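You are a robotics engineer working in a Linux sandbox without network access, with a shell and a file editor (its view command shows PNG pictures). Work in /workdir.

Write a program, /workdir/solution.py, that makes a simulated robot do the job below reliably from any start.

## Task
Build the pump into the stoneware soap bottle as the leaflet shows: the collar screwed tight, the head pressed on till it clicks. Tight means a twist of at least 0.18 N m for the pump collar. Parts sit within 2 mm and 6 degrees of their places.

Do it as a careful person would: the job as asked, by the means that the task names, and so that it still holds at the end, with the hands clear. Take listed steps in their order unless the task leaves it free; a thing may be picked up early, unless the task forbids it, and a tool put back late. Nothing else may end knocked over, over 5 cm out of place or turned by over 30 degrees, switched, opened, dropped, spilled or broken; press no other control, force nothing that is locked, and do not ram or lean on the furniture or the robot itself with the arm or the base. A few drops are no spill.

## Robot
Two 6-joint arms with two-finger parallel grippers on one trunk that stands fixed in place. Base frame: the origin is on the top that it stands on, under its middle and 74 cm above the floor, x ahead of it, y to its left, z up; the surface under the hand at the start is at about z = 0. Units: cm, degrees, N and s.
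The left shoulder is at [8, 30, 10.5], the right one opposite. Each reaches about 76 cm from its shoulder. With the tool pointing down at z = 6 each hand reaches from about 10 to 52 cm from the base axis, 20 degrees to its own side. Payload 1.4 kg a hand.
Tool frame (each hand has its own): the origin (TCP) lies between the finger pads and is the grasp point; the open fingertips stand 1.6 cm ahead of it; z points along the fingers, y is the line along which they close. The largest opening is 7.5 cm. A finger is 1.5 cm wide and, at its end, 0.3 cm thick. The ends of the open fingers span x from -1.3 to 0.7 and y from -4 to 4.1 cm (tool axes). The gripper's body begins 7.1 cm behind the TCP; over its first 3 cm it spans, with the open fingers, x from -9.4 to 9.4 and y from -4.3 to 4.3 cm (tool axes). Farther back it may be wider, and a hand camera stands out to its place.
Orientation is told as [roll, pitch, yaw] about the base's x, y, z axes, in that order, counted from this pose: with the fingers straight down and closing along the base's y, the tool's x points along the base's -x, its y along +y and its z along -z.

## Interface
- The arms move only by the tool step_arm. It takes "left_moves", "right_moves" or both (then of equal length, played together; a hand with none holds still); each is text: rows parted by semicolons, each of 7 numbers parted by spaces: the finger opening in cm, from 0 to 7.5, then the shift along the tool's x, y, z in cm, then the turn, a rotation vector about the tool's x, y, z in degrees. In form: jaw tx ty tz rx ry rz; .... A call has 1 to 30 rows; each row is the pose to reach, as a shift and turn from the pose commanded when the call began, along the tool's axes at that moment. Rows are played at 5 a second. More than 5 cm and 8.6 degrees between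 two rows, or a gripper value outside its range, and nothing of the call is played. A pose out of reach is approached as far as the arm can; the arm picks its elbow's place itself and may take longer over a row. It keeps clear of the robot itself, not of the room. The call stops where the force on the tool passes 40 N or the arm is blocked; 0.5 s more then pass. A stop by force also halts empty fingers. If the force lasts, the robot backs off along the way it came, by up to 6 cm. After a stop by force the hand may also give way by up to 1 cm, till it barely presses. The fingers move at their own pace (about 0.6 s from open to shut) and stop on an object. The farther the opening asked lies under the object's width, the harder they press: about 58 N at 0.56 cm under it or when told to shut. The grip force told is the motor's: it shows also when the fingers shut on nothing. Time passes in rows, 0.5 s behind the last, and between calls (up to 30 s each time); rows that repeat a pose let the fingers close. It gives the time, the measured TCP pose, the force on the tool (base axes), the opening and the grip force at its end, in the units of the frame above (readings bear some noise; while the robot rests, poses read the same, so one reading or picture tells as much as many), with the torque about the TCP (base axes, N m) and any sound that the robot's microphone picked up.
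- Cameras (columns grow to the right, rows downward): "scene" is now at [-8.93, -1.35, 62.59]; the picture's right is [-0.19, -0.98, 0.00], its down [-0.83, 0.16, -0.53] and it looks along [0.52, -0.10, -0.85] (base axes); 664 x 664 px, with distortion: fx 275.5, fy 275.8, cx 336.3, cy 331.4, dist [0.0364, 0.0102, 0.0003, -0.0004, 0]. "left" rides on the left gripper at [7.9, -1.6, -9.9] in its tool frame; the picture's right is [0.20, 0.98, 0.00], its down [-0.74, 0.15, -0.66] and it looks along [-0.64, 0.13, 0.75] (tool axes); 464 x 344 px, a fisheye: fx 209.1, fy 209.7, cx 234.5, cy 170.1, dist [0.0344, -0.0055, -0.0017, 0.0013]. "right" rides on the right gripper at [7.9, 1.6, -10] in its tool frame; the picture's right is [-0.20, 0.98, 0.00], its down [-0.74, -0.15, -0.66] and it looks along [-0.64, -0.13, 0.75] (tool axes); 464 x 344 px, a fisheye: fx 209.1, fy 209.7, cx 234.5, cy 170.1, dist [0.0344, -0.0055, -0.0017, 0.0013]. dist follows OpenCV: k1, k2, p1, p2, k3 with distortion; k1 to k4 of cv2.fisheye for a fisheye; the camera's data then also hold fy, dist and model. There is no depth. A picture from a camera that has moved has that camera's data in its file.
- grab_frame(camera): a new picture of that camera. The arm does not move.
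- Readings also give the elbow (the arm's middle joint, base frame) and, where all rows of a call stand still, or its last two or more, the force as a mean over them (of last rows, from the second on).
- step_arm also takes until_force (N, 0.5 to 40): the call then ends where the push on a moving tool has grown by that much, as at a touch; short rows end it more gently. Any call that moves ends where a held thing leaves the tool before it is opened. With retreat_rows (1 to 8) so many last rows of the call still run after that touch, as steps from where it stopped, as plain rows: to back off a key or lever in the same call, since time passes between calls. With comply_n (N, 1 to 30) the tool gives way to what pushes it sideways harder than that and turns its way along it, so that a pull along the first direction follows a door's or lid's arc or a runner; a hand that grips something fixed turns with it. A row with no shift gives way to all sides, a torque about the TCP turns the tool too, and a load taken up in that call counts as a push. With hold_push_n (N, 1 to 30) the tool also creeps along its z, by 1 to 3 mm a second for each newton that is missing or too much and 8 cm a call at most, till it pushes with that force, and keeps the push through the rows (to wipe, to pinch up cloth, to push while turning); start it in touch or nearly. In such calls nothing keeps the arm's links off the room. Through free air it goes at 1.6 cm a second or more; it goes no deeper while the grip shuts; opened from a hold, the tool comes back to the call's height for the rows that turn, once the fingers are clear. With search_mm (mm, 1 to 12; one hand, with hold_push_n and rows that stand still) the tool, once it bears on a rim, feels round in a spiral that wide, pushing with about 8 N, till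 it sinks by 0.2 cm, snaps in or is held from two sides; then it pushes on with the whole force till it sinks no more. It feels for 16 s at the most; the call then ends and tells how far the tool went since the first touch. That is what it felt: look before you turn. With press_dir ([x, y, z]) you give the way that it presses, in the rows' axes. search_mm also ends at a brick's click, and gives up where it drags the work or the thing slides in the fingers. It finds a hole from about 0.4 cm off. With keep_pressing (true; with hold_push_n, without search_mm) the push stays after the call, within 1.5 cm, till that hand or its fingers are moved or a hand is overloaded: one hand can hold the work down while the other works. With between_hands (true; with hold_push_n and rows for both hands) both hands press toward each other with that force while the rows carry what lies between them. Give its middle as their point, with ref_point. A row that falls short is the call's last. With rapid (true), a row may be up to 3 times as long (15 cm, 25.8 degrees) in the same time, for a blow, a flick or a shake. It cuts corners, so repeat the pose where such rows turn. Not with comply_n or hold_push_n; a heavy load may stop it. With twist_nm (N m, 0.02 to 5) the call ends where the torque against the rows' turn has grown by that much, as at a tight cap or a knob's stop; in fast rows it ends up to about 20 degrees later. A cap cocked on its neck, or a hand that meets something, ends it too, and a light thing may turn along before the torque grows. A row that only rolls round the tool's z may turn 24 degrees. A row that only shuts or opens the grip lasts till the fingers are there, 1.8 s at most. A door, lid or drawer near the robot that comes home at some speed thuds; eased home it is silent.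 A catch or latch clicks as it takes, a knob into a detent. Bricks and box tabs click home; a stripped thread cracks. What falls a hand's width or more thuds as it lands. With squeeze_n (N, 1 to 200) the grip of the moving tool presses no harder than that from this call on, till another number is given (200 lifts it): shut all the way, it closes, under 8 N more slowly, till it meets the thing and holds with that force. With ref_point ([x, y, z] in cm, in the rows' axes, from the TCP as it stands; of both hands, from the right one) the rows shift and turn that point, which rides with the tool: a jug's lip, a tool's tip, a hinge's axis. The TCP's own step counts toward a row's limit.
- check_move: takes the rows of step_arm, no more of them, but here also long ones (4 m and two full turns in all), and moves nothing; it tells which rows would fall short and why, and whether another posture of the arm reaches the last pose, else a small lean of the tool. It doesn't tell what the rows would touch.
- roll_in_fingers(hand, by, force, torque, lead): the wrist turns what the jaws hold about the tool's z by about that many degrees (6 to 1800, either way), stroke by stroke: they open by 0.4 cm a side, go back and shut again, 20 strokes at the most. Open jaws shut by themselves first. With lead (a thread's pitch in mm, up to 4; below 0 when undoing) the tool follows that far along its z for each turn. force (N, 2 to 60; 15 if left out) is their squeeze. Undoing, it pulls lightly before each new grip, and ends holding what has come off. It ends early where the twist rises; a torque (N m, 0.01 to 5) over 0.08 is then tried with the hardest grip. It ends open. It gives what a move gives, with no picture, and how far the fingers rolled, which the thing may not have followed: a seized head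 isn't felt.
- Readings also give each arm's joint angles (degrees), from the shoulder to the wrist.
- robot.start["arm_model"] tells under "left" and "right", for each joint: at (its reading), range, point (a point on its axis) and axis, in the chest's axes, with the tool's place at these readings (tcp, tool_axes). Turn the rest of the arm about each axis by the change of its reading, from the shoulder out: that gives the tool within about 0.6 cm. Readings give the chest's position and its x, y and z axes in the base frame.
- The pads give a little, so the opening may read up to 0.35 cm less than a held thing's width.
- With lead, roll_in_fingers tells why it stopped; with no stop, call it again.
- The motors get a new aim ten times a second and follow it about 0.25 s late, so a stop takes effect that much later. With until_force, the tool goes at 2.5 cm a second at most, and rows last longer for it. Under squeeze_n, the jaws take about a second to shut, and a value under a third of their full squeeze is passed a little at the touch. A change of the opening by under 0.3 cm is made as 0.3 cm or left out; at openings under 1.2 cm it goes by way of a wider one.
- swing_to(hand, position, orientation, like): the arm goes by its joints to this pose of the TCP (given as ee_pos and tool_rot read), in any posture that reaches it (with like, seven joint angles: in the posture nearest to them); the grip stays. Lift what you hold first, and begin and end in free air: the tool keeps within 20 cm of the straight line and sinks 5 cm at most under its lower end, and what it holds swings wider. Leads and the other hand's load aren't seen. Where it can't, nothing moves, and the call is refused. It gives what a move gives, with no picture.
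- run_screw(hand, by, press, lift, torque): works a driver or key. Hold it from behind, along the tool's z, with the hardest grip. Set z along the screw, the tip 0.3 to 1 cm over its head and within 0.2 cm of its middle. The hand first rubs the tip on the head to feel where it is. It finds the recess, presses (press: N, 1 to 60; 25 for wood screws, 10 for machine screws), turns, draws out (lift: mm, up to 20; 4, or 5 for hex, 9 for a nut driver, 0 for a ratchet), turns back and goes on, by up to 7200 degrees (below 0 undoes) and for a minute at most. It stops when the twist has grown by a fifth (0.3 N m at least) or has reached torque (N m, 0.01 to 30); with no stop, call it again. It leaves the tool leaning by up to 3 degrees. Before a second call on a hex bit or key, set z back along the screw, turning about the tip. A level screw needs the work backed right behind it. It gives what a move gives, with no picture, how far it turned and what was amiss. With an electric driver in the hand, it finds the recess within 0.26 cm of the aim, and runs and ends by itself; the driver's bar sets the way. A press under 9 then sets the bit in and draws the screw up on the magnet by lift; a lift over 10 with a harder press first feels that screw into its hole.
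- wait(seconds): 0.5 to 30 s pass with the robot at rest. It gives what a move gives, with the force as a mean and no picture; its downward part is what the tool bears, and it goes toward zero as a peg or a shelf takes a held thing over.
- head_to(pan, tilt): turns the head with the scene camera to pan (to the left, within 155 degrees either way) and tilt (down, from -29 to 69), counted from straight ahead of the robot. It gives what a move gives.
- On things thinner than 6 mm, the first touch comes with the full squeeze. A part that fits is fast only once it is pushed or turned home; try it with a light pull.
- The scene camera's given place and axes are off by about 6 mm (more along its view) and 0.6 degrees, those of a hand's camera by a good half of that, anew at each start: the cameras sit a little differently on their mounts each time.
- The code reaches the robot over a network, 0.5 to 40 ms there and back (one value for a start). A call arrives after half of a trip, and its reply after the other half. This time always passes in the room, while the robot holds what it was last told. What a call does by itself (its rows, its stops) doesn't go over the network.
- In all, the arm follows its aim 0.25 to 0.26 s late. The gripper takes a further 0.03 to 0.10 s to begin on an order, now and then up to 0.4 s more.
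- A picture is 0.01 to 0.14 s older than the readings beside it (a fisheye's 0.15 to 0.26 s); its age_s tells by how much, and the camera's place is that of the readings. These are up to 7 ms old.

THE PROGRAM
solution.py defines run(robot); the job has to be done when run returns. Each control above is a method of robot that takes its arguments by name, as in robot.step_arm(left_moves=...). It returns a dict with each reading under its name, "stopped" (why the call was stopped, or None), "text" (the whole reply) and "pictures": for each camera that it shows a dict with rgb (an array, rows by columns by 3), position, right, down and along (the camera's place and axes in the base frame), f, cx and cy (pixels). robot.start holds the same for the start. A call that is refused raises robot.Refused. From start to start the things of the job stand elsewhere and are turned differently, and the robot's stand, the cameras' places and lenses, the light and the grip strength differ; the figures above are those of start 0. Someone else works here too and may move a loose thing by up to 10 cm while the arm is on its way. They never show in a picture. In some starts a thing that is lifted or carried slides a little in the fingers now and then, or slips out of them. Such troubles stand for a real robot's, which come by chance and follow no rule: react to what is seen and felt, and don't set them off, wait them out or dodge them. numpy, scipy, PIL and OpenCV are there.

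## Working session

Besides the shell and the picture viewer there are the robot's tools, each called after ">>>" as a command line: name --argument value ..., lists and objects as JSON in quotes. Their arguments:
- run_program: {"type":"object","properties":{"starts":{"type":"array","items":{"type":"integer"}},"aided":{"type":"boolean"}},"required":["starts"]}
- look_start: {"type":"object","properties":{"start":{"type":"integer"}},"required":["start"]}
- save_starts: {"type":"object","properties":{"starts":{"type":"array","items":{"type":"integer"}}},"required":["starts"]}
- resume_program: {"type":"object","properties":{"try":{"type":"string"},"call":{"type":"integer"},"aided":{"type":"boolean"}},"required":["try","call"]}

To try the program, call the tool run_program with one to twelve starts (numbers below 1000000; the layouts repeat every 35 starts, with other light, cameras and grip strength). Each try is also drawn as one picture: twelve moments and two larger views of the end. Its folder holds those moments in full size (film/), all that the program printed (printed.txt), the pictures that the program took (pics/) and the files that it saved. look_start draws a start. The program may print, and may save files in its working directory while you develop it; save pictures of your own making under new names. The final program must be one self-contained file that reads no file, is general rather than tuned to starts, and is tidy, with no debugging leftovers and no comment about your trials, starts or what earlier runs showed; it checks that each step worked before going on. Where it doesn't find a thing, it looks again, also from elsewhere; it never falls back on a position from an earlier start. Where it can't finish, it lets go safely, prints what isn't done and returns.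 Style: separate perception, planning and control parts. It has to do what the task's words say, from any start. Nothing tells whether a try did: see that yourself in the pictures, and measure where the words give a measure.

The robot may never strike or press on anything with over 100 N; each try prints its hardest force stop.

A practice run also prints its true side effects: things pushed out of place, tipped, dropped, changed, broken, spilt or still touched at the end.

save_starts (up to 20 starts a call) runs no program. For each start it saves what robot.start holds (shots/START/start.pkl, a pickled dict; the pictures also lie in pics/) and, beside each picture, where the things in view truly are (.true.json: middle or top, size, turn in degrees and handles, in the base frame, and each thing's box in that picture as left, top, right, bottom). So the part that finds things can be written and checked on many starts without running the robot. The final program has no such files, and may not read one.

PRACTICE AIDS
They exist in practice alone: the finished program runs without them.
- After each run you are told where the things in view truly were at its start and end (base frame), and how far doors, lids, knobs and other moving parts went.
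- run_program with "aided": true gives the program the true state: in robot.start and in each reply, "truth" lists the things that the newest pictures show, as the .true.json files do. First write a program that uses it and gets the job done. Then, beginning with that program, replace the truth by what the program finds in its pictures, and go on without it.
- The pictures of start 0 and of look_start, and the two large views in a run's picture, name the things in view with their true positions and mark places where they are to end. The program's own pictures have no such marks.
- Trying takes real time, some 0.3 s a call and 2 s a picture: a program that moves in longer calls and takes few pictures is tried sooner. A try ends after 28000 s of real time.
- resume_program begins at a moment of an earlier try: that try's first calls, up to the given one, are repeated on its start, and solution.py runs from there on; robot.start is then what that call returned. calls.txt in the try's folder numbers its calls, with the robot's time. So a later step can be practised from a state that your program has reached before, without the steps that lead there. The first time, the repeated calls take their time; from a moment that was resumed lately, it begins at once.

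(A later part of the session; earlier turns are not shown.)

```bash
cd /workdir; cat src/30_vision.py; cat dev/harness.py; cat dev/build.sh dev/lg.sh
```

```text
# ======================================================================================
# PERCEPTION 1: pictures, and fitting known shapes to their edges
# ======================================================================================


def spread(shift, turn):
    """Covariance of a pose with these deviations in cm and degrees."""
    return np.diag(np.r_[np.ones(3) * shift, np.ones(3) * turn] ** 2)


class Body:
    """Something with a pose. It may ride on a carrier: `seat` is then its pose on that, and
    `cov` says how well the seat is known."""

    carrier = None

    @property
    def pose(self):
        return self.seat if self.carrier is None else self.carrier.pose @ self.seat

    @pose.setter
    def pose(self, at):
        self.seat = at if self.carrier is None else inverse(self.carrier.pose) @ at

    @property
    def position(self):
        return self.pose[:3, 3]

    def ride(self, carrier):
        at, self.carrier = self.pose, carrier
        self.pose = at

    def carriers(self):
        return [self] if self.carrier is None else [self, *self.carrier.carriers()]


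class Picture(Body):
    """A picture with its lens and the camera's pose."""

    def __init__(self, data):
        self.rgb = np.ascontiguousarray(data["rgb"], np.float32)
        self.focal = np.array([data["f"], data["fy"]])
        self.centre = np.array([data["cx"], data["cy"]])
        self.dist = data["dist"]
        self.fisheye = data["model"] == "fisheye"
        u, _, vt = np.linalg.svd(np.column_stack([data["right"], data["down"], data["along"]]))
        self.pose = pose(data["position"], u @ vt)
        self.cov = spread(0.8, 0.8)
        self.camera = self.backdrop = None
        self.screens, self.bottles = [], []  # the arms and the bottle as they stood for it

    @property
    def eye(self):
        return self.pose[:3, 3]

    def _lens(self, p):
        k = self.dist
        if self.fisheye:
            r = np.hypot(p[..., 0], p[..., 1]) + 1e-9
            t = np.arctan2(r, p[..., 2])
            return p[..., :2] * (t * np.polyval([k[3], k[2], k[1], k[0], 1], t * t) / r)[..., None]
        x, y = np.moveaxis(p[..., :2] / np.maximum(p[..., 2:], 1e-3), -1, 0)
        r2 = x * x + y * y
        gain = np.polyval([k[4], k[1], k[0], 1], r2)
        return np.stack([x * gain + 2 * k[2] * x * y + k[3] * (r2 + 2 * x * x),
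                         y * gain + 2 * k[3] * x * y + k[2] * (r2 + 2 * y * y)], -1)

    def project(self, points):
        return self._lens((points - self.eye) @ self.pose[:3, :3]) * self.focal + self.centre

    def covers(self, pixels, border=3):
        inside = ((pixels > border) & (pixels < np.array(self.rgb.shape[1::-1]) - 1 - border)).all(-1)
        if self.fisheye:
            inside &= np.linalg.norm(pixels - self.centre, axis=-1) < 231 - border
        return inside

    def sees(self, points, margin=0.0):
        """Which points are in the picture and not behind the robot's arms, nor within margin (radians) of them."""
        seen = self.covers(self.project(points))
        for screen in self.screens:
            seen[seen] = ~screen.hides(self.eye, points[seen], margin)
        return seen

    def sample(self, pixels, image=None):
        image = self.rgb if image is None else image
        flat = np.clip(pixels, -9, 9999).reshape(-1, 2).astype(np.float32)
        rows = np.resize(flat, (len(flat) // 1024 + 1, 1024, 2)) if len(flat) else np.zeros((1, 1, 2), np.float32)
        values = cv2.remap(image, rows, None, cv2.INTER_LINEAR, borderMode=cv2.BORDER_REPLICATE)
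        return values.reshape(-1, *image.shape[2:])[:len(flat)].reshape(pixels.shape[:-1] + image.shape[2:])

    def across(self, points, normals, offsets):
        """Colours along the normals of an outline, at these offsets in pixels: on three lines side by side."""
        start = self.project(points)
        size = np.linalg.norm(points - self.eye, axis=1, keepdims=True) / self.focal[0]
        out = self.project(points + normals * size) - start
        line = start[:, None] + offsets[:, None] * out[:, None]
        side = unit(out[:, None, ::-1] * [1, -1])
        return np.array([self.sample(line + k * side) for k in (-1, 0, 1)])


class Thing(Body):
    """Something of a known kind."""

    def __init__(self, kind, at, cov=None):
        self.kind, self.pose = kind, np.array(at, float)
        self.cov = spread(0.5, 10) if cov is None else cov
        self.points = self.support = 0

    @property
    def axis(self):
        return self.pose[:3, 2]

    def distance(self, points):
        local = apply(inverse(self.pose), points)
        return np.min([solid.distance(local) for solid in self.kind.solids], axis=0)

    def hides(self, eye, points, swell=-0.025):
        """Which points lie behind this thing, grown by swell, as seen from eye."""
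        rays = unit(eye - points)
        middle = apply(self.pose, self.kind.middle) - points
        ahead = (middle * rays).sum(-1)
        near = (np.linalg.norm(middle - ahead[..., None] * rays, axis=-1) < self.kind.radius + swell) \
            & (ahead > -self.kind.radius)
        points, rays = points[near], rays[near]
        way = np.maximum(ahead[near] - self.kind.radius, 0.12)
        inside = np.zeros(len(way), bool)
        for _ in range(16):
            gap = self.distance(points + way[:, None] * rays)
            inside |= gap < swell
            way += np.maximum(gap, 0.1)
        near[near] = inside
        return near

    def outline(self, picture, others=(), spacing=2.0):
        """The visible points of the outline in a picture, and their normals."""
        step = spacing * np.linalg.norm(picture.eye - self.position) / picture.focal[0]
        eye = apply(inverse(self.pose), picture.eye)
        points, normals = map(np.vstack, zip(*[solid.outline(eye, step) for solid in self.kind.solids]))
        points, normals = apply(self.pose, points), normals @ self.pose[:3, :3].T
        probes = points + normals * 0.04
        seen = picture.sees(probes)
        for thing in (self, *others):
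            seen[seen] = ~thing.hides(picture.eye, probes[seen])
        return points[seen], normals[seen]


class Edges:
    """The edges that a picture has near a thing's outline, and how clear they are (0 to 1).
    `rates` tells by how many pixels each point of the outline moves out as the bodies move."""

    def __init__(self, thing, picture, reach, bodies=(), screens=()):
        self.thing, self.reach = thing, reach
        self.points, normals = thing.outline(picture, screens)
        offsets = np.arange(-reach - 2.5, reach + 2.6, 0.5)
        lines = picture.across(self.points, normals, offsets)
        self.colours, self.offsets = lines.mean(0), offsets[5:-5]
        tone = np.sqrt(self.colours + 10)
        slope = np.linalg.norm(tone[:, 2:] - tone[:, :-2], axis=2)
        peak = slope[:, 4:-4]
        self.clear = peak / (peak + thing.kind.contrast) * (peak >= np.maximum(slope[:, 3:-5], slope[:, 5:-3]))
        self.clear *= thing.kind.borders(self.colours[:, 1:-9], self.colours[:, 9:-1])
        slant = np.linalg.norm(np.sqrt(lines[2] + 10) - np.sqrt(lines[0] + 10), axis=2)[:, 5:-5] / 2
        self.clear /= 1 + (slant / (0.4 * peak + 0.08)) ** 4
        scale = picture.focal[0] / np.linalg.norm(self.points - picture.eye, axis=1, keepdims=True)
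        moving = thing.carriers()
        self.rates = np.hstack([np.zeros((len(scale), 0))] + [
            np.hstack([normals, np.cross(self.points - body.position, normals) * RAD]) * scale
            * ((body in moving) - (body is picture)) for body in bodies])

    def nearest(self, guess, width):
        """For each point, how far out the best edge near the guess lies, and how clear it is."""
        best = (self.clear * np.exp(-0.4 * ((self.offsets - np.c_[guess]) / width) ** 2)).argmax(1)
        rows = np.arange(len(best))
        change = np.diff(self.colours[rows[:, None], best[:, None] + np.arange(2, 9)], axis=1)
        weight = np.maximum((change * unit(change[:, 2] + change[:, 3])[:, None]).sum(2), 0) ** 2 + 1e-9
        return self.offsets[best] + weight @ np.arange(-1.25, 1.3, 0.5) / weight.sum(1), self.clear[rows, best]

    def likeliest(self, step, cov):
        """The shift of the whole outline, of those that cov allows round step, that meets most edges."""
        modes, sizes, _ = np.linalg.svd(self.rates @ np.linalg.cholesky(cov), full_matrices=False)
        pixels = np.minimum(sizes / np.sqrt(len(modes)), self.reach / 2)
        modes, pixels = (modes * np.sqrt(len(modes)) * pixels)[:, pixels > 0.2], pixels[pixels > 0.2]
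        best, start = np.zeros((1, len(pixels))), self.rates @ step
        random, widest = np.random.default_rng(0), int(np.clip(150 * np.prod(1 + pixels), 200, 8000))
        for count, scatter, blur, keep in ((widest, 1.3, 1.4, 40), (60, 1.2, 1.0, 12), (60, 0.5, 0.8, 4), (60, 0.2, 0.7, 1)):
            scatter = scatter if count == widest else np.minimum(scatter / pixels, 0.5)
            tried = np.vstack([best, *(best + scatter * random.normal(size=(count, *best.shape)))])
            table = np.pad(self.clear, ((0, 0), (6, 6)))
            table = np.max([np.roll(table, k, 1) * np.exp(-(k / blur) ** 2 / 8) for k in range(-5, 6)], axis=0)
            stride = 1 + len(modes) // (120 if count == widest else 300)
            rows = np.arange(0, len(modes), stride)
            cells = ((start[rows] + tried @ modes[rows].T + self.reach) * 2 + 6.5).astype(int)
            score = table[rows, np.clip(cells, 0, table.shape[1] - 1)].sum(1) * stride
            best = tried[np.argsort((tried ** 2).sum(1) - score)[:keep]]
        return start + modes @ best[0]


def weigh(clear, misses, width):
    return 1.5 * clear ** 2 / (1 + (misses / width) ** 2) ** 1.5


def search(outlines, information):
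    """Matches outlines as wholes, one after the other, so that each narrows the search for the next."""
    pull, matches = np.zeros(len(information)), []
    for edges in outlines:
        cov = np.linalg.inv(information)
        guess = edges.likeliest(cov @ pull, cov)
        offsets, clear = edges.nearest(guess, 1.2)
        weighted = edges.rates.T * weigh(clear, offsets - guess, 1.0) / 4
        information, pull = information + weighted @ edges.rates, pull + weighted @ offsets
        matches.append((offsets, clear))
    return matches, np.linalg.solve(information, pull)


def fit(things, pictures, reaches=(6, 3, 2, 2), others=()):
    """Moves things and cameras, each within its covariance, till outlines lie on edges.
    Each thing is told its `support`: the share of its outline that was found."""
    bodies = sorted([*things, *pictures], key=lambda body: len(body.carriers()))
    seats = [body.seat for body in bodies]
    prior = block_diag(*[np.linalg.inv(body.cov + 1e-10 * np.eye(6)) for body in bodies])
    for thing in things:
        thing.points = thing.support = 0
    for reach in reaches:
        outlines = [Edges(thing, picture, reach, bodies,
                          [other for other in (*things, *others) if other is not thing and other.kind.opaque])
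                    for thing in things for picture in pictures]
        outlines = [edges for edges in outlines if len(edges.points)]
        if not outlines:
            return
        if reach > 3:
            (matches, step), widths = search(outlines, prior), [1.5, 1.2, 1.0, 1.0]
        else:
            matches, step = [edges.nearest(0, reach) for edges in outlines], np.zeros(len(prior))
            widths = np.array([1.0, 0.6, 0.4, 0.3, 0.3]) * reach
        offsets, clear = np.hstack(matches)
        rates = np.vstack([edges.rates for edges in outlines])
        away = np.concatenate([difference(body.pose, body.pose @ inverse(body.seat) @ seat)
                               for body, seat in zip(bodies, seats)])
        for width in widths:
            weighted = rates.T * weigh(clear, offsets - rates @ step, width)
            information = weighted @ rates + prior
            step = np.linalg.solve(information, weighted @ offsets - prior @ away)
        for body, twist in zip(bodies, step.reshape(-1, 6)):
            body.pose = moved(body.pose, twist)
    cov = np.linalg.inv(information)
    for i, body in enumerate(bodies):
        body.cov = cov[6 * i:6 * i + 6, 6 * i:6 * i + 6]
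    found = (np.abs(offsets - rates @ step) < 0.9) & (clear > 0.3)
    for thing in things:
        own = np.concatenate([np.full(len(edges.points), edges.thing is thing) for edges in outlines])
        thing.points, thing.support = own.sum(), found[own].sum() / (own.sum() + 3)


import pickle, time, traceback, os, io
np.set_printoptions(precision=2, suppress=True, linewidth=220)
NAMES = {'bottle': 'stoneware bottle', 'gasket': 'neck gasket', 'barrel': 'pump barrel', 'ball': 'valve ball', 'spring': 'pump spring',
         'piston': 'pump piston', 'collar': 'pump collar', 'head': 'pump head'}
KINDS = {k.name: k for k in (BOTTLE, GASKET, BARREL, BALL, SPRING, PISTON, COLLAR, HEAD)}
class Dev:
    truth = {}; shots = []; calls = 0; tag = None; t0 = time.time(); time = 0; worker = job = None; pictures = []; trace = []; fits = []; reply = None
_log = open('log.txt', 'w')
def log(*a): print('[%d %.0fs]' % (Dev.calls, Dev.time), *a, file=_log, flush=True)
_call = Link.call
def call(self, name, **kw):
    r = _call(self, name, **kw)
    if r is None: log('REFUSED', name, {k: v for k, v in kw.items() if 'moves' not in k}); return r
    Dev.calls += 1; Dev.time = r.get('time_s', Dev.time); Dev.reply = r
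    for t in r.get('truth', []): Dev.truth[t['name']] = dict(t, call=Dev.calls)
    odd = [l for l in r['text'].split('\n') if l and not l.startswith(('time_s', 'left', 'right', 'chest', 'head pan')) or 'reach' in l]
    if name != 'grab_frame':
        if r['stopped'] or odd: log('NOTE', name, r['stopped'], odd)
        Dev.trace.append((Dev.calls, name, {h: (a.command, a.reading, a.force, a.moment, a.gap) for h, a in self.arms.items()}))
    return r
Link.call = call
_develop = Eyes.develop
def develop(self, camera, data):
    p = _develop(self, camera, data)
    p.index = len(Dev.shots); Dev.pictures = Dev.pictures[-30:] + [p]
    Dev.shots.append(dict(camera=camera, data={k: v for k, v in data.items() if k != 'rgb'}, png=cv2.imencode('.png', data['rgb'][..., ::-1])[1], pose=p.pose, cov=p.cov, tag=Dev.tag, call=Dev.calls,
        arms={h: dict(base=a.base, angles=a.angles, gap=a.gap, reading=a.reading, lag=a.lag, mount=a.calibration.mount, held=a.held and a.held.kind.name, grasp=a.held and a.held.seat) for h, a in self.arms.items()},
        truth=dict(Dev.truth), board=self.room.board.pose, things={n: t.pose for n, t in self.room.things.items()}, built=list(self.room.built), support=self.room.board.support * self.room.board.points))
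    return p
Eyes.develop = develop
def dump():
    pickle.dump(Dev.shots, open('shots.pkl', 'wb')); pickle.dump(dict(trace=Dev.trace, fits=Dev.fits), open('trace.pkl', 'wb'))
    log('real %.0f s cpu %.0f s, %d calls, %d pictures' % (time.time() - Dev.t0, time.process_time(), Dev.calls, len(Dev.shots)))
def to_world(room):
    B = Dev.truth['blue work board']
    return room.board.pose @ inverse(pose([*B['centre'][:2], 0], rot_z(B['yaw'] + 90)))
def true_centre(room, name): return apply(to_world(room), Dev.truth[NAMES[name]]['centre'])
def rel(name):
    """true centre of a part relative to the bottle's foot"""
    if NAMES[name] not in Dev.truth: return ''
    T, B = Dev.truth[NAMES[name]], Dev.truth[NAMES['bottle']]
    return 'TRUE %s origin %s tilt %s yaw %s (call %d) bottle %s tilt %s yaw %s' % (name, np.array(T['centre']) - B['centre'] + [0, 0, 5.2 - KINDS[name].middle[2]], T['tilt'], T['yaw'], T.get('call', 0), B['centre'], B['tilt'], B['yaw'])
def err(t):
    W = Dev.worker
    if NAMES.get(t.kind.name) not in Dev.truth or 'blue work board' not in Dev.truth: return ''
    T = Dev.truth[NAMES[t.kind.name]]
    return 'err %s%s' % (apply(t.pose, t.kind.middle) - true_centre(Dev.job.room, t.kind.name), ' T%.0f' % T['tilt'] if T['tilt'] > 1 else '')
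def note(what, *a):
    if what == 'measured':
        things, pictures = a
        Dev.fits.append(dict(things=[(t.kind.name, t.pose, t.cov) for t in things], pictures=[(p.index, p.pose) for p in pictures]))
        log('  measured #%d pics' % (len(Dev.fits) - 1), [p.index for p in pictures], *['| %s %.2f/%d t%.1f %s' % (t.kind.name, t.support, t.points, angle_between(t.axis, UP), err(t)) for t in things])
    elif what in ('before grip', 'gripped', 'lifted'):
        step, arm, tool = a
        log(what, step.name, 'pad off', apply(arm.tool, PAD) - apply(tool, PAD), 'gap', arm.gap, 'q', arm.angles.round(0), 'lag', arm.lag)
    elif what == 'gate':
        step, arm, goal, off = a
        log(what, step.name, 'off', off, 'turn', difference(arm.tool, goal)[3:], 'gap', arm.gap, rel(step.name))
    elif what in ('dipped', 'stroke'):
        step, arm, *rest = a
        log(what, step.name, np.array(rest), 'lag', arm.lag, rel(step.name))
    elif what == 'way':
        step, way = a
        log('WAY', step.name, 'cost %.1f' % way.cost, way.hand, 'spare' if way.pinch is step.spare else step.pinches.index(way.pinch), 'lean %.0f' % angle_between(way.hold[:3, 2], -UP), 'open', way.opening, 'cpu %.0f' % time.process_time())
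    elif what == 'found':
        name, m = a
        log('found', name, *(['NONE'] if m.pose is None else ['fit %.2f at' % m.fit, m.pose[:3, 3], 't%.0f' % angle_between(m.pose[:3, 2], UP), err(Thing(KINDS[name], m.pose))]))
    elif what == 'rival':
        name, m, t = a
        log('  rival', name, 'score %.2f fit %.2f t%.0f -> t%.0f support %.2f' % (m.score, m.fit, angle_between(m.pose[:3, 2], UP), angle_between(t.axis, UP), t.support))
    elif what == 'seat':
        log('SEAT', a[0].name, np.array(a[1:]), rel(a[0].name))
    elif what == 'inside':
        log('inside', a[0].name, 'pic', len(Dev.shots) - 1, np.array(a[1:]), rel(a[0].name))
    elif what == 'tighten':
        turn, twist, other, arm, holder, start = a
        log('  tighten turn %.1f twist %.3f holder %.3f' % (turn, twist, other), 'read %.1f' % -difference(arm.tool, start)[5], 'F', arm.force, holder.force, 'M', arm.moment, holder.moment)
    elif what == 'tightening':
        log('TIGHTENING', a[0], a[1][:3, 3], a[1][:3, 2])
    else: log(what, *[round(x, 2) if isinstance(x, float) else x for x in a])
_print = print
def print(*a, **k):
    _print(*a, **k)
    if 'file' not in k: log('SAYS', *a)
_build = Job.build
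def build(self, step):
    Dev.tag = step.name; Dev.worker = self.worker; checkpoint(step.name); _build(self, step)
Job.build = build
_screw = Screwer.screw
def screw(self, step):
    Dev.tag = 'screw'; checkpoint('screw'); _screw(self, step)
Screwer.screw = screw
_tighten = Screwer.tighten
def tighten(self, step):
    Dev.tag = 'tighten'; checkpoint('tighten'); return _tighten(self, step)
Screwer.tighten = tighten
_survey = Job.survey
def survey(self, arm):
    tag, Dev.tag = Dev.tag, 'survey'; r = _survey(self, arm); Dev.tag = tag; return r
Job.survey = survey
def run(robot):
    try:
        if robot.start.get('time_s', 0) > 1:
            job = restore(robot, RESUME)
            try:
                for step in STEPS:
                    if step.name in job.to_do: job.build(step)
            except Trouble as trouble: print(trouble)
            job.clear_away(); print('to do', job.to_do)
        else:
            for t in robot.start.get('truth', []): Dev.truth[t['name']] = dict(t, call=0)
            Dev.job = Job(robot); Dev.job.run()
    except Exception:
        log(traceback.format_exc()); _print(traceback.format_exc()[-700:])
    finally:
        for n in KINDS: log('END', rel(n))
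        dump()
SHARED = STEPS + [p for s in STEPS for p in (*s.pinches, s.spare)] + [BODY_PINCH]
class _P(pickle.Pickler):
    def persistent_id(s, o):
        if o is Dev.job.link.robot: return 'robot'
        if isinstance(o, (Step, Pinch)) and o in SHARED: return 'shared:%d' % SHARED.index(o)
        if isinstance(o, Backdrop): return 'none'
        if isinstance(o, Kind) and o.name in KINDS: return 'kind:' + o.name
        if isinstance(o, type) or callable(o) and hasattr(o, '__code__'):
            if globals().get(o.__name__) is o: return 'global:' + o.__name__
def checkpoint(name):
    f = io.BytesIO(); _P(f).dump((Dev.job, Dev.truth, Dev.calls, Dev.time)); open('state_%d.pkl' % Dev.calls, 'wb').write(f.getvalue()); log('CHECKPOINT', name, Dev.calls)
def restore(robot, path):
    class U(pickle.Unpickler):
        def persistent_load(s, i): return robot if i == 'robot' else None if i == 'none' else SHARED[int(i[7:])] if i.startswith('shared:') else KINDS[i[5:]] if i.startswith('kind:') else globals()[i[7:]]
    Dev.job, Dev.truth, Dev.calls, Dev.time = U(open(path, 'rb')).load(); Dev.worker = Dev.job.worker; Dev.job.finder.latest = {}
    log('restored', Dev.time, robot.start.get('time_s'))
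    return Dev.job
#!/bin/sh
cd /workdir && cat src/*.py "$@" > solution.py && python3 -m py_compile solution.py
#!/bin/sh
# lg.sh run [grep -v pattern]
grep -v "${2:-measured\|CHECK\|before grip}" /workdir/runs/$1*/log.txt | sed 's/ (call [0-9]*)//; s/  */ /g; s/\[ /[/g; s/ \]/]/g' | cut -c1-${3:-210}
```

```bash
cd /workdir; cat tmp/s9.py tmp/s10.py tmp/s11.py; df -h /workdir | tail -1
```

```text
import sys; sys.path.insert(0,'/workdir/dev')
from core import *
C=[c for c in pickle.load(open('tmp/held_spring.pkl','rb')) if c['run']!='021_start22']
def setup(c):
    ps=[]
    for raw,at,cam,arms in c['pics']:
        p=Picture(raw);p.pose=at;p.cov=spread(0.001,0.001);p.camera=cam;p.arms=arms;ps.append(p)
    own=ps[1];a=own.arms[own.camera];tool=own.pose@inverse(a['mount'])
    for p in ps: p.screens=[Figure(h,b['base'],b['angles'],b['gap']) for h,b in p.arms.items() if h!=own.camera]
    fingers=Thing(finger_pair(a['gap']),tool)
    return ps,fingers,[Thing(KINDS[n],t) for n,t,_ in c['things'][:-1]]
if __name__=='__main__':
    ims=[];n={}
    for c in C:
        n[c['run']]=n.get(c['run'],0)+1
        if n[c['run']]!=3: continue
        ps,fingers,others=setup(c)
        for p in ps:
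            im,to=rect(p,c['centre'],2.0,200);X,N=Thing(SPRING,pose(c['centre']-UP*1.1)).outline(p,[fingers],5)
            if len(X): dots(im,to(X),1,(0,0,255),10)
            ims.append(label(im,'%s %.0f'%(c['run'][1:3]+c['run'][9:],np.linalg.norm(p.eye-c['centre']))))
    ims+=[ims[0]*0]*(-len(ims)%8)
    cv2.imwrite('tmp/o.png',np.vstack([np.hstack(ims[i:i+8]) for i in range(0,len(ims),8)]))
exec(open('tmp/s9.py').read().split("if __name__")[0])
CELL=.06;N=36
def G(a,s,sy=None): return cv2.GaussianBlur(a,(0,0),s,sigmaY=s if sy is None else sy)
def grid(picture,spring,screens):
    middle=apply(spring.pose,SPRING.middle);points=facing_grid(picture,middle,spring.axis+1e-3,N,N);ray=unit(middle-picture.eye)
    T=tone(picture.sample(picture.project(points))+12).astype(np.float32)
    seen=picture.sees(points);fingers,barrel=screens
    return points,ray,T,seen
def silhouette(points,eye,centres,axes,r=.72,h=1.1,w=.05):
    ray=unit(centres[0]-eye);rays=unit(points-eye).reshape(-1,3).astype(np.float32)
    to=centres-eye;dist=np.linalg.norm(to,axis=1,keepdims=True);d=to/dist
    ac=np.cross(d,axes);sine=np.linalg.norm(ac,axis=1,keepdims=True);ac=ac/sine;up=np.cross(ac,d)
    u=(ac*dist).astype(np.float32)@rays.T;v=(up*dist).astype(np.float32)@rays.T
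    cos=np.sqrt(1-sine**2).astype(np.float32)
    return np.clip(.5+np.minimum(r-np.abs(u),(h*sine).astype(np.float32)+cos*np.sqrt(np.maximum(r*r-u*u,0))-np.abs(v))/(2*w),0,1)
def cases(low=12.2,maxtilt=5,per=8):
    n={}
    for c in C:
        ps,fingers,others=setup(c)
        if c['tilt']>maxtilt or c['centre'][2]-1.1-others[0].position[2]<low: continue
        n[c['run']]=n.get(c['run'],0)+1
        if n[c['run']]>per: continue
        yield c,ps,fingers,[o for o in others if o.kind is BARREL][0]
if __name__=='__main__':
    D=[]
    for c,ps,fingers,barrel in cases():
        t=Thing(SPRING,pose(c['centre']-UP*1.1));views=[]
        for p in ps:
            points,ray,T,seen=grid(p,t,(fingers,barrel))
            m=lambda s,far,sw:s.hides(p.eye,points+far*ray,sw)
            views.append(dict(points=points,eye=p.eye,T=T,seen=seen,fin=m(fingers,3,.02),finfront=m(fingers,0,.02),bar=m(barrel,3,.02),barfront=m(barrel,0,.02),px=np.linalg.norm(p.eye-c['centre'])/p.focal[0]))
        D.append(dict(run=c['run'],k=c['k'],centre=c['centre'],R=fingers.pose[:3,:3],views=views,h=c['centre'][2]-1.1-barrel.position[2]+1,old=apply(c['things'][-1][1],SPRING.middle)-c['centre'],barrel=apply(barrel.pose,UP*10.79)-c['things'][0][1][:3,3]))
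    pickle.dump(D,open('tmp/springviews.pkl','wb'));print(len(D))
    for r in sorted({d['run'] for d in D}):
        E=np.array([[d['old']@unit(np.cross(d['R'][:,1],UP)),d['old']@d['R'][:,1],d['old'][2]] for d in D if d['run']==r]);print(r,len(E),E.mean(0),E.std(0))
import sys; sys.path.insert(0,'/workdir/dev')
from core import *
exec('def G'+open('tmp/s10.py').read().split('def G')[1].split('def cases')[0]);N=36
D=pickle.load(open('tmp/springviews.pkl','rb'))
def hyps(d,off):
    x=unit(np.cross(d['R'][:,1],UP));dx,dz=[a.ravel() for a in np.meshgrid(np.arange(-.8,.81,.04),np.arange(-.8,.81,.06))]
    return x,dx,dz,d['centre']+(dx+off[0])[:,None]*x+(dz+off[1])[:,None]*UP
def run(evidence,m,verbose=False,sel=None):
    rnd=np.random.default_rng(0);E=[]
    for d in D:
        if sel and not sel(d): continue
        off=rnd.normal(size=2)*m.get('noise',.2);x,dx,dz,cs=hyps(d,off);score=0
        for i,v in enumerate(d['views']):
            if 'S' not in v: v['S']=silhouette(v['points'][::2,::2],v['eye'],cs,np.tile(UP,(len(cs),1))).astype(np.float16);v['core']=silhouette(v['points'],v['eye'],cs[[len(cs)//2]]*0+d['centre']+off[0]*x+off[1]*UP,UP[None],.6,.95)[0].reshape(2*N+1,-1)>.5;v['off']=off
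            e=evidence(v,m,d)
            score=score+(v['S'].astype(np.float32)@cv2.blur(e.astype(np.float32),(3,3))[::2,::2].ravel())*.12**2*(m.get('own',1) if i else 1)
        off=v['off'];x,dx,dz,cs=hyps(d,off)
        score=score-m.get('pw',.15)*(dx**2+dz**2);b=score.argmax();E.append((dx[b]+off[0],dz[b]+off[1]));d['err']=E[-1]
    E=np.array(E);print(m,'mean',E.mean(0),'sd',E.std(0),'p95',np.percentile(abs(E),95,axis=0),'max',abs(E).max(0))
    if verbose:
        for r in sorted({d['run'] for d in D}):
            e=np.array([d['err'] for d in D if d['run']==r and 'err' in d]);print('  ',r,e.mean(0),e.std(0))
def grow(a,n): return cv2.dilate(a.astype(np.uint8),np.ones((n,n)))>0
def ev1(v,m,d):
    L=v['T'][...,2];ok=v['seen']&~grow(v['fin']|v['bar'],m.get('g',5))
    s=G(np.abs(G(L,m.get('sx',1.2),m.get('a',.6))-G(L,m.get('sx',1.2),m.get('b',1.2))),m.get('s',1))
    if m.get('open'): s=cv2.morphologyEx(s,cv2.MORPH_OPEN,np.ones(m['open']))
    core=s[ok&v['core']]
    if len(core)<20: return 0*L
    return np.clip(np.log(s/np.median(core)+1e-3)+m.get('tau',1),-m.get('c',.7),m.get('c',.7))*ok
if __name__=='__main__':
    for m in ({},dict(tau=.7),dict(tau=.5),dict(tau=.7,c=.4),dict(tau=.7,open=(7,3)),dict(tau=.7,open=(9,5)),dict(tau=.7,open=(11,7)),dict(tau=.7,own=0),dict(tau=.7,own=.5),dict(tau=.7,g=3),dict(tau=.7,sx=.7),dict(tau=.7,sx=2)): run(ev1,m)
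/dev/vda        252G  7.8G   74G  10% /
```

```bash
cd /workdir; python3 tmp/s9.py; cat tmp/s3.py; for r in 21 48 23; do echo == $r; sh dev/lg.sh 024_start$r "measured\|CHECK\|before grip\|fill\|rival\|found\|END\|tighten turn\|stroke" 150 | grep -n "spring" | head -24; done
```

```text
import sys; sys.path.insert(0,'/workdir/dev')
from core import *
# collect in-hand cases
part=sys.argv[1];out=[]
for run in sys.argv[2:]:
  try: F=pickle.load(open(rundir(run)+'/trace.pkl','rb'))['fits']
  except Exception: continue
  if not F or not isinstance(F[0],dict): continue
  ks=[k for k,f in enumerate(F) if f['things'][-1][0]==part and len(f['pictures'])==2 and len(f['things'])>1]
  P={p.index:p for p in shots(run,lambda i,s:s['tag']==part)};n=0;seen={}
  for k in ks:
        f=F[k]
        if any(j not in P for j,_ in f['pictures']): continue
        ps=[P[j] for j,_ in f['pictures']];own=ps[1];w=ps[0]
        if own.s['arms'][own.camera]['held']!=part or NAMES[part] not in own.truth: continue
        T=own.truth[NAMES[part]];B=own.truth[NAMES['bottle']]
        if T.get('call',0)<own.s['call']-1: continue
        same=[p for p in P.values() if p.camera==w.camera and p.index<w.index and np.abs(p.given-w.given).max()<.03]
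        bottle=f['things'][0][1];W=to_world(own)
        c=apply(bottle,[0,0,5.2])+W[:3,:3]@(np.array(T['centre'])-B['centre'])
        first=same[0] if same else None
        seen[first and first.index]=seen.get(first and first.index,0)+1
        if seen[first and first.index]>14 and k%5: continue
        n+=1
        out.append(dict(run=run,k=k,things=f['things'],centre=c,tilt=T['tilt'],back=first and first.raw,pics=[(p.raw,at,p.camera,p.s['arms']) for p,(_,at) in zip(ps,f['pictures'])],board=own.board.pose))
  print(run,n,seen)
pickle.dump(out,open('tmp/held_%s.pkl'%part,'wb'));print(len(out))
== 21
17:[148 244s] WAY spring cost 0.3 right 0 lean 23 open 2.75 cpu 46
18:[164 272s] gripped spring pad off [-0.11 -0.04 -0.14] gap 1.47 q [35. 45. -28. 57. 16. -42.] lag [-0.03 -0.07 0.51 -0.05 0.18 0.21]
19:[178 298s] gate spring off [-0.03 -0. -0.01] turn [-0.35 1.13 -0.] gap 1.47 TRUE spring origin [0. 0. 13.2] tilt 1 yaw 32.0 bottle [35.8, -5.2, 6.4] t
20:[181 301s] gate spring off [0.07 0.08 0.25] turn [0.02 0.33 -0.] gap 1.47 TRUE spring origin [0. 0. 12.2] tilt 0 yaw 33.0 bottle [35.8, -5.2, 6.4] til
21:[186 307s] gate spring off [-0.04 0.13 0.25] turn [-0.18 0.78 -0.] gap 1.47 TRUE spring origin [-0.2 0.1 11.9] tilt 1 yaw 32.0 bottle [35.8, -5.2, 6.4
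22:[190 311s] gate spring off [0.11 0.05 0.01] turn [-0.06 -0.13 -0.] gap 1.47 TRUE spring origin [-0.1 0. 11.6] tilt 0 yaw 32.0 bottle [35.8, -5.2, 6.4]
23:[198 320s] gate spring off [0.11 0.03 0.06] turn [-0.44 -0.14 -0.] gap 1.47 TRUE spring origin [0. -0.2 11.6] tilt 1 yaw 32.0 bottle [35.8, -5.2, 6.4]
24:[204 327s] gate spring off [0.08 0.07 0.13] turn [-0.14 0.19 -0.] gap 1.47 TRUE spring origin [-0.2 -0.1 11.6] tilt 0 yaw 33.0 bottle [35.8, -5.2, 6.4
25:[212 337s] gate spring off [0.13 0.09 0.08] turn [-0.37 0.45 0.] gap 1.47 TRUE spring origin [-0.2 -0.2 11.5] tilt 1 yaw 32.0 bottle [35.8, -5.2, 6.4]
26:[220 346s] gate spring off [0.15 0.06 0.08] turn [-0.49 0.32 -0.] gap 1.47 TRUE spring origin [-0.1 -0.2 11.5] tilt 1 yaw 33.0 bottle [35.8, -5.2, 6.4
27:[229 355s] dipped spring [0.49] lag [-0.02 1.66 0.1 0.61 -0.16 -0.08] TRUE spring origin [-0.1 -0.1 11.] tilt 3 yaw 33.0 bottle [35.8, -5.2, 6.4] tilt
28:[232 358s] gate spring off [0.25 0.12 0.04] turn [-0.38 0.26 -0.] gap 1.47 TRUE spring origin [-0.1 -0.1 11.] tilt 3 yaw 33.0 bottle [35.8, -5.2, 6.4]
29:[240 367s] gate spring off [0.27 0.12 0.08] turn [-0.22 0.61 -0.] gap 1.47 TRUE spring origin [-0.1 -0.1 11.] tilt 3 yaw 33.0 bottle [35.7, -5.2, 6.4]
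30:[248 376s] gate spring off [0.27 0.22 0.14] turn [0.14 0.71 0.] gap 1.47 TRUE spring origin [-0.2 0. 10.9] tilt 3 yaw 32.0 bottle [35.6, -5.3, 6.5] ti
31:[256 385s] gate spring off [0.25 0.18 0.19] turn [0.66 0.98 0.] gap 1.47 TRUE spring origin [-0.3 -0.1 10.9] tilt 3 yaw 32.0 bottle [35.5, -5.3, 6.5] 
32:[264 394s] gate spring off [0.25 0.14 0.15] turn [0.42 0.63 0.] gap 1.47 TRUE spring origin [-0.3 -0.2 10.9] tilt 1 yaw 33.0 bottle [35.4, -5.3, 6.5] 
33:[272 403s] gate spring off [0.15 0.14 0.02] turn [0.82 -1.17 0.] gap 1.47 TRUE spring origin [-0.3 -0.1 11.1] tilt 3 yaw 33.0 bottle [35.6, -5.3, 6.4]
34:[280 412s] gate spring off [0. 0.12 0.1] turn [-0.03 0.02 -0.] gap 1.47 TRUE spring origin [-0.4 -0.2 11.] tilt 4 yaw 34.0 bottle [35.4, -5.3, 6.5] ti
35:[289 423s] dipped spring [0.42] lag [-0.1 1.72 0.72 0.53 0.13 -0.2] TRUE spring origin [-0.2 0. 10.9] tilt 3 yaw 35.0 bottle [35.6, -5.3, 6.4] tilt 0 
36:[292 426s] gate spring off [0.19 0.21 -0.05] turn [-0.34 -0.01 -0.] gap 1.47 TRUE spring origin [-0.2 0. 11.] tilt 3 yaw 35.0 bottle [35.6, -5.3, 6.4]
37:[297 431s] gate spring off [-0.02 0.17 0.03] turn [-1.05 0.86 -0.] gap 1.5 TRUE spring origin [-0.2 -0.1 11.1] tilt 6 yaw 39.0 bottle [35.5, -5.4, 6.4
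38:[305 440s] gate spring off [-0.28 0.14 -0.03] turn [-0.26 0.16 0.] gap 1.47 TRUE spring origin [-0.1 -0.1 11.] tilt 8 yaw 28.0 bottle [35.6, -5.4, 6.4
39:[313 449s] gate spring off [-0.18 0.18 -0.01] turn [0.87 0.37 0.] gap 1.44 TRUE spring origin [0. -0.2 11.1] tilt 6 yaw 19.0 bottle [35.6, -5.4, 6.4] 
40:[320 456s] gate spring off [-0.2 0.17 -0.08] turn [0.25 0.12 0.] gap 1.44 TRUE spring origin [0. -0.2 11.] tilt 6 yaw 19.0 bottle [35.7, -5.5, 6.5] ti
== 48
20:[172 297s] WAY spring cost 0.3 left 0 lean 30 open 2.75 cpu 48
21:[179 310s] gripped spring pad off [0.03 -0.07 -0.02] gap 1.48 q [11. 35. 1. 72. -26. -56.] lag [0.1 1.12 0.01 -0.09 -0.72 0.72]
22:[191 325s] gate spring off [0.01 -0.06 0.07] turn [0.41 -0. 0.] gap 1.48 TRUE spring origin [0.1 -0.2 13.3] tilt 2 yaw -172.0 bottle [34.5, 2.9, 6.4] 
23:[194 327s] gate spring off [-0.01 -0.11 -0.04] turn [-0.17 0.42 -0.] gap 1.48 TRUE spring origin [0.1 -0.2 12.5] tilt 2 yaw -172.0 bottle [34.5, 2.9, 
24:[200 334s] gate spring off [0.2 -0.09 0.03] turn [0.38 -0.4 0.] gap 1.48 TRUE spring origin [0.1 -0.1 12.4] tilt 2 yaw -172.0 bottle [34.5, 2.9, 6.4] 
25:[206 340s] gate spring off [0.01 0.11 -0.11] turn [0.68 0.18 0.] gap 1.48 TRUE spring origin [-0.1 -0.1 12.3] tilt 2 yaw -172.0 bottle [34.5, 2.9, 6.4
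26:[213 348s] gate spring off [0.11 -0.05 -0.05] turn [0.37 0.12 0.] gap 1.48 TRUE spring origin [0. -0.2 12.4] tilt 2 yaw -172.0 bottle [34.5, 2.9, 6.4]
27:[221 358s] gate spring off [-0.06 -0.02 -0.05] turn [0.58 0.26 0.] gap 1.48 TRUE spring origin [-0.1 -0.1 12.4] tilt 2 yaw -172.0 bottle [34.5, 2.9, 6
28:[224 360s] dipped spring [-0.22] lag [0.11 1.36 -0.01 -0.04 0.38 0.09] TRUE spring origin [-0.1 -0.2 11.8] tilt 3 yaw -172.0 bottle [34.5, 2.9, 6.4] t
29:[227 362s] gate spring off [-0.03 0.27 0.25] turn [0.57 0.88 0.] gap 1.48 TRUE spring origin [-0.1 -0.2 12.5] tilt 3 yaw -172.0 bottle [34.5, 2.9, 6.4
30:[230 365s] gate spring off [-0.06 -0.29 -0.05] turn [-0.55 1.22 -0.] gap 1.48 TRUE spring origin [0. -0.4 12.3] tilt 4 yaw -173.0 bottle [34.5, 2.9, 6
31:[235 370s] gate spring off [-0.04 -0.09 -0.05] turn [-0.2 0.37 -0.] gap 1.48 TRUE spring origin [-0.1 -0.2 12.4] tilt 3 yaw -173.0 bottle [34.5, 2.9, 
32:[240 375s] gate spring off [0.09 0.18 -0.11] turn [1.73 -0.2 0.] gap 1.48 TRUE spring origin [0. -0.1 12.4] tilt 3 yaw -173.0 bottle [34.5, 2.9, 6.4] 
33:[248 385s] gate spring off [0.1 0.24 -0.06] turn [1.28 0.38 0.] gap 1.48 TRUE spring origin [-0.1 -0.3 12.5] tilt 5 yaw -173.0 bottle [34.5, 2.9, 6.4]
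34:[251 388s] gate spring off [-0.15 -0.33 0.52] turn [0.93 0.53 0.] gap 1.48 TRUE spring origin [-0.2 -0.5 12.7] tilt 6 yaw -173.0 bottle [34.5, 2.9, 6.
35:[256 393s] gate spring off [-0.12 -0.11 -0.11] turn [-0.47 0.44 -0.] gap 1.44 TRUE spring origin [-0.1 -0.1 12.2] tilt 6 yaw -172.0 bottle [34.5, 2.9,
36:[260 397s] dipped spring [0.21] lag [0.12 1.55 0. -0.04 0.38 -0.16] TRUE spring origin [0. -0.1 11.7] tilt 6 yaw -171.0 bottle [34.5, 2.9, 6.4] tilt 0
37:[263 399s] gate spring off [-0.02 0.06 -0.08] turn [0.27 0.57 -0.] gap 1.44 TRUE spring origin [0. 0. 12.1] tilt 6 yaw -171.0 bottle [34.5, 2.9, 6.4] 
38:[271 409s] gate spring off [0.03 0.17 -0.05] turn [0.48 0.71 0.] gap 1.44 TRUE spring origin [0. -0.1 12.2] tilt 6 yaw -171.0 bottle [34.5, 2.9, 6.4] 
39:[274 411s] gate spring off [-0.12 -0.04 0.01] turn [-0.86 1.35 -0.] gap 1.44 TRUE spring origin [-0.1 -0.2 12.4] tilt 7 yaw -171.0 bottle [34.5, 2.9, 
40:[280 417s] gate spring off [0.05 0.25 0.25] turn [0.84 0.43 0.] gap 1.44 TRUE spring origin [0. -0.2 12.5] tilt 7 yaw -171.0 bottle [34.5, 2.9, 6.4] t
41:[288 427s] gate spring off [-0.01 -0.14 -0.04] turn [-0.8 0.95 -0.] gap 1.44 TRUE spring origin [0. -0.4 12.2] tilt 8 yaw -170.0 bottle [34.5, 2.9, 6.
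42:[291 430s] gate spring off [0.01 0.11 0.01] turn [-0.98 0.64 0.] gap 1.44 TRUE spring origin [0. -0.2 12.3] tilt 8 yaw -171.0 bottle [34.5, 2.9, 6.4] 
43:[299 439s] gate spring off [0.04 -0.06 0.37] turn [-0.05 -1.19 -0.] gap 1.44 TRUE spring origin [0. -0.3 12.5] tilt 8 yaw -171.0 bottle [34.5, 2.9, 6.
== 23
21:[176 313s] WAY spring cost 0.3 left 0 lean 23 open 2.75 cpu 52
22:[183 327s] gripped spring pad off [0.02 -0.08 0.03] gap 1.43 q [-42. -23. 52. 43. -13. 33.] lag [0. 0.61 0.11 -0.78 0.14 0.42]
23:[196 348s] gate spring off [-0.03 -0.15 -0.38] turn [0.09 0.38 -0.] gap 1.43 TRUE spring origin [-0.3 0.1 13.2] tilt 0 yaw -149.0 bottle [40.8, 10.3, 
24:[199 351s] gate spring off [0.18 0.01 0.27] turn [0.24 0.02 -0.] gap 1.43 TRUE spring origin [-0.1 0.3 12.7] tilt 0 yaw -150.0 bottle [40.8, 10.3, 6.4
25:[207 360s] gate spring off [-0. -0.13 -0.13] turn [-0.29 0.79 -0.] gap 1.43 TRUE spring origin [-0.3 0.2 12.4] tilt 1 yaw -149.0 bottle [40.8, 10.3, 6
26:[213 366s] gate spring off [-0.05 0.24 0.08] turn [0.12 0.26 -0.] gap 1.43 TRUE spring origin [-0.3 0.4 12.5] tilt 1 yaw -148.0 bottle [40.8, 10.3, 6.
27:[216 369s] gate spring off [-0.04 -0.02 -0.1] turn [-0.15 0.64 -0.] gap 1.43 TRUE spring origin [-0.2 0.1 12.3] tilt 1 yaw -148.0 bottle [40.8, 10.3, 
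28:[219 372s] dipped spring [-0.1] lag [-0.15 1.45 0.29 -0.15 -0.05 -0.09] TRUE spring origin [-0.2 0. 11.8] tilt 4 yaw -149.0 bottle [40.8, 10.3, 6.4] t
29:[222 374s] gate spring off [0.42 -0.71 -0.21] turn [0.03 0.83 -0.] gap 1.43 TRUE spring origin [-0.2 0. 12.] tilt 4 yaw -149.0 bottle [40.8, 10.3, 6.4
30:[227 379s] gate spring off [0.06 0.05 -0.24] turn [1.03 -0.35 -0.] gap 1.43 TRUE spring origin [-0.6 0.7 12.3] tilt 4 yaw -149.0 bottle [40.8, 10.3, 6
31:[230 381s] dipped spring [-0.45] lag [0.02 1.64 0.11 -0.15 0.08 0.11] TRUE spring origin [-0.5 0.7 11.8] tilt 5 yaw -149.0 bottle [40.8, 10.3, 6.4] ti
33:[236 392s] inside spring pic 117 [0.63 0.31] TRUE spring origin [-4.5 4. -0.4] tilt 90 yaw -104.0 bottle [40.8, 10.3, 6.4] tilt 0 yaw 59.0
```

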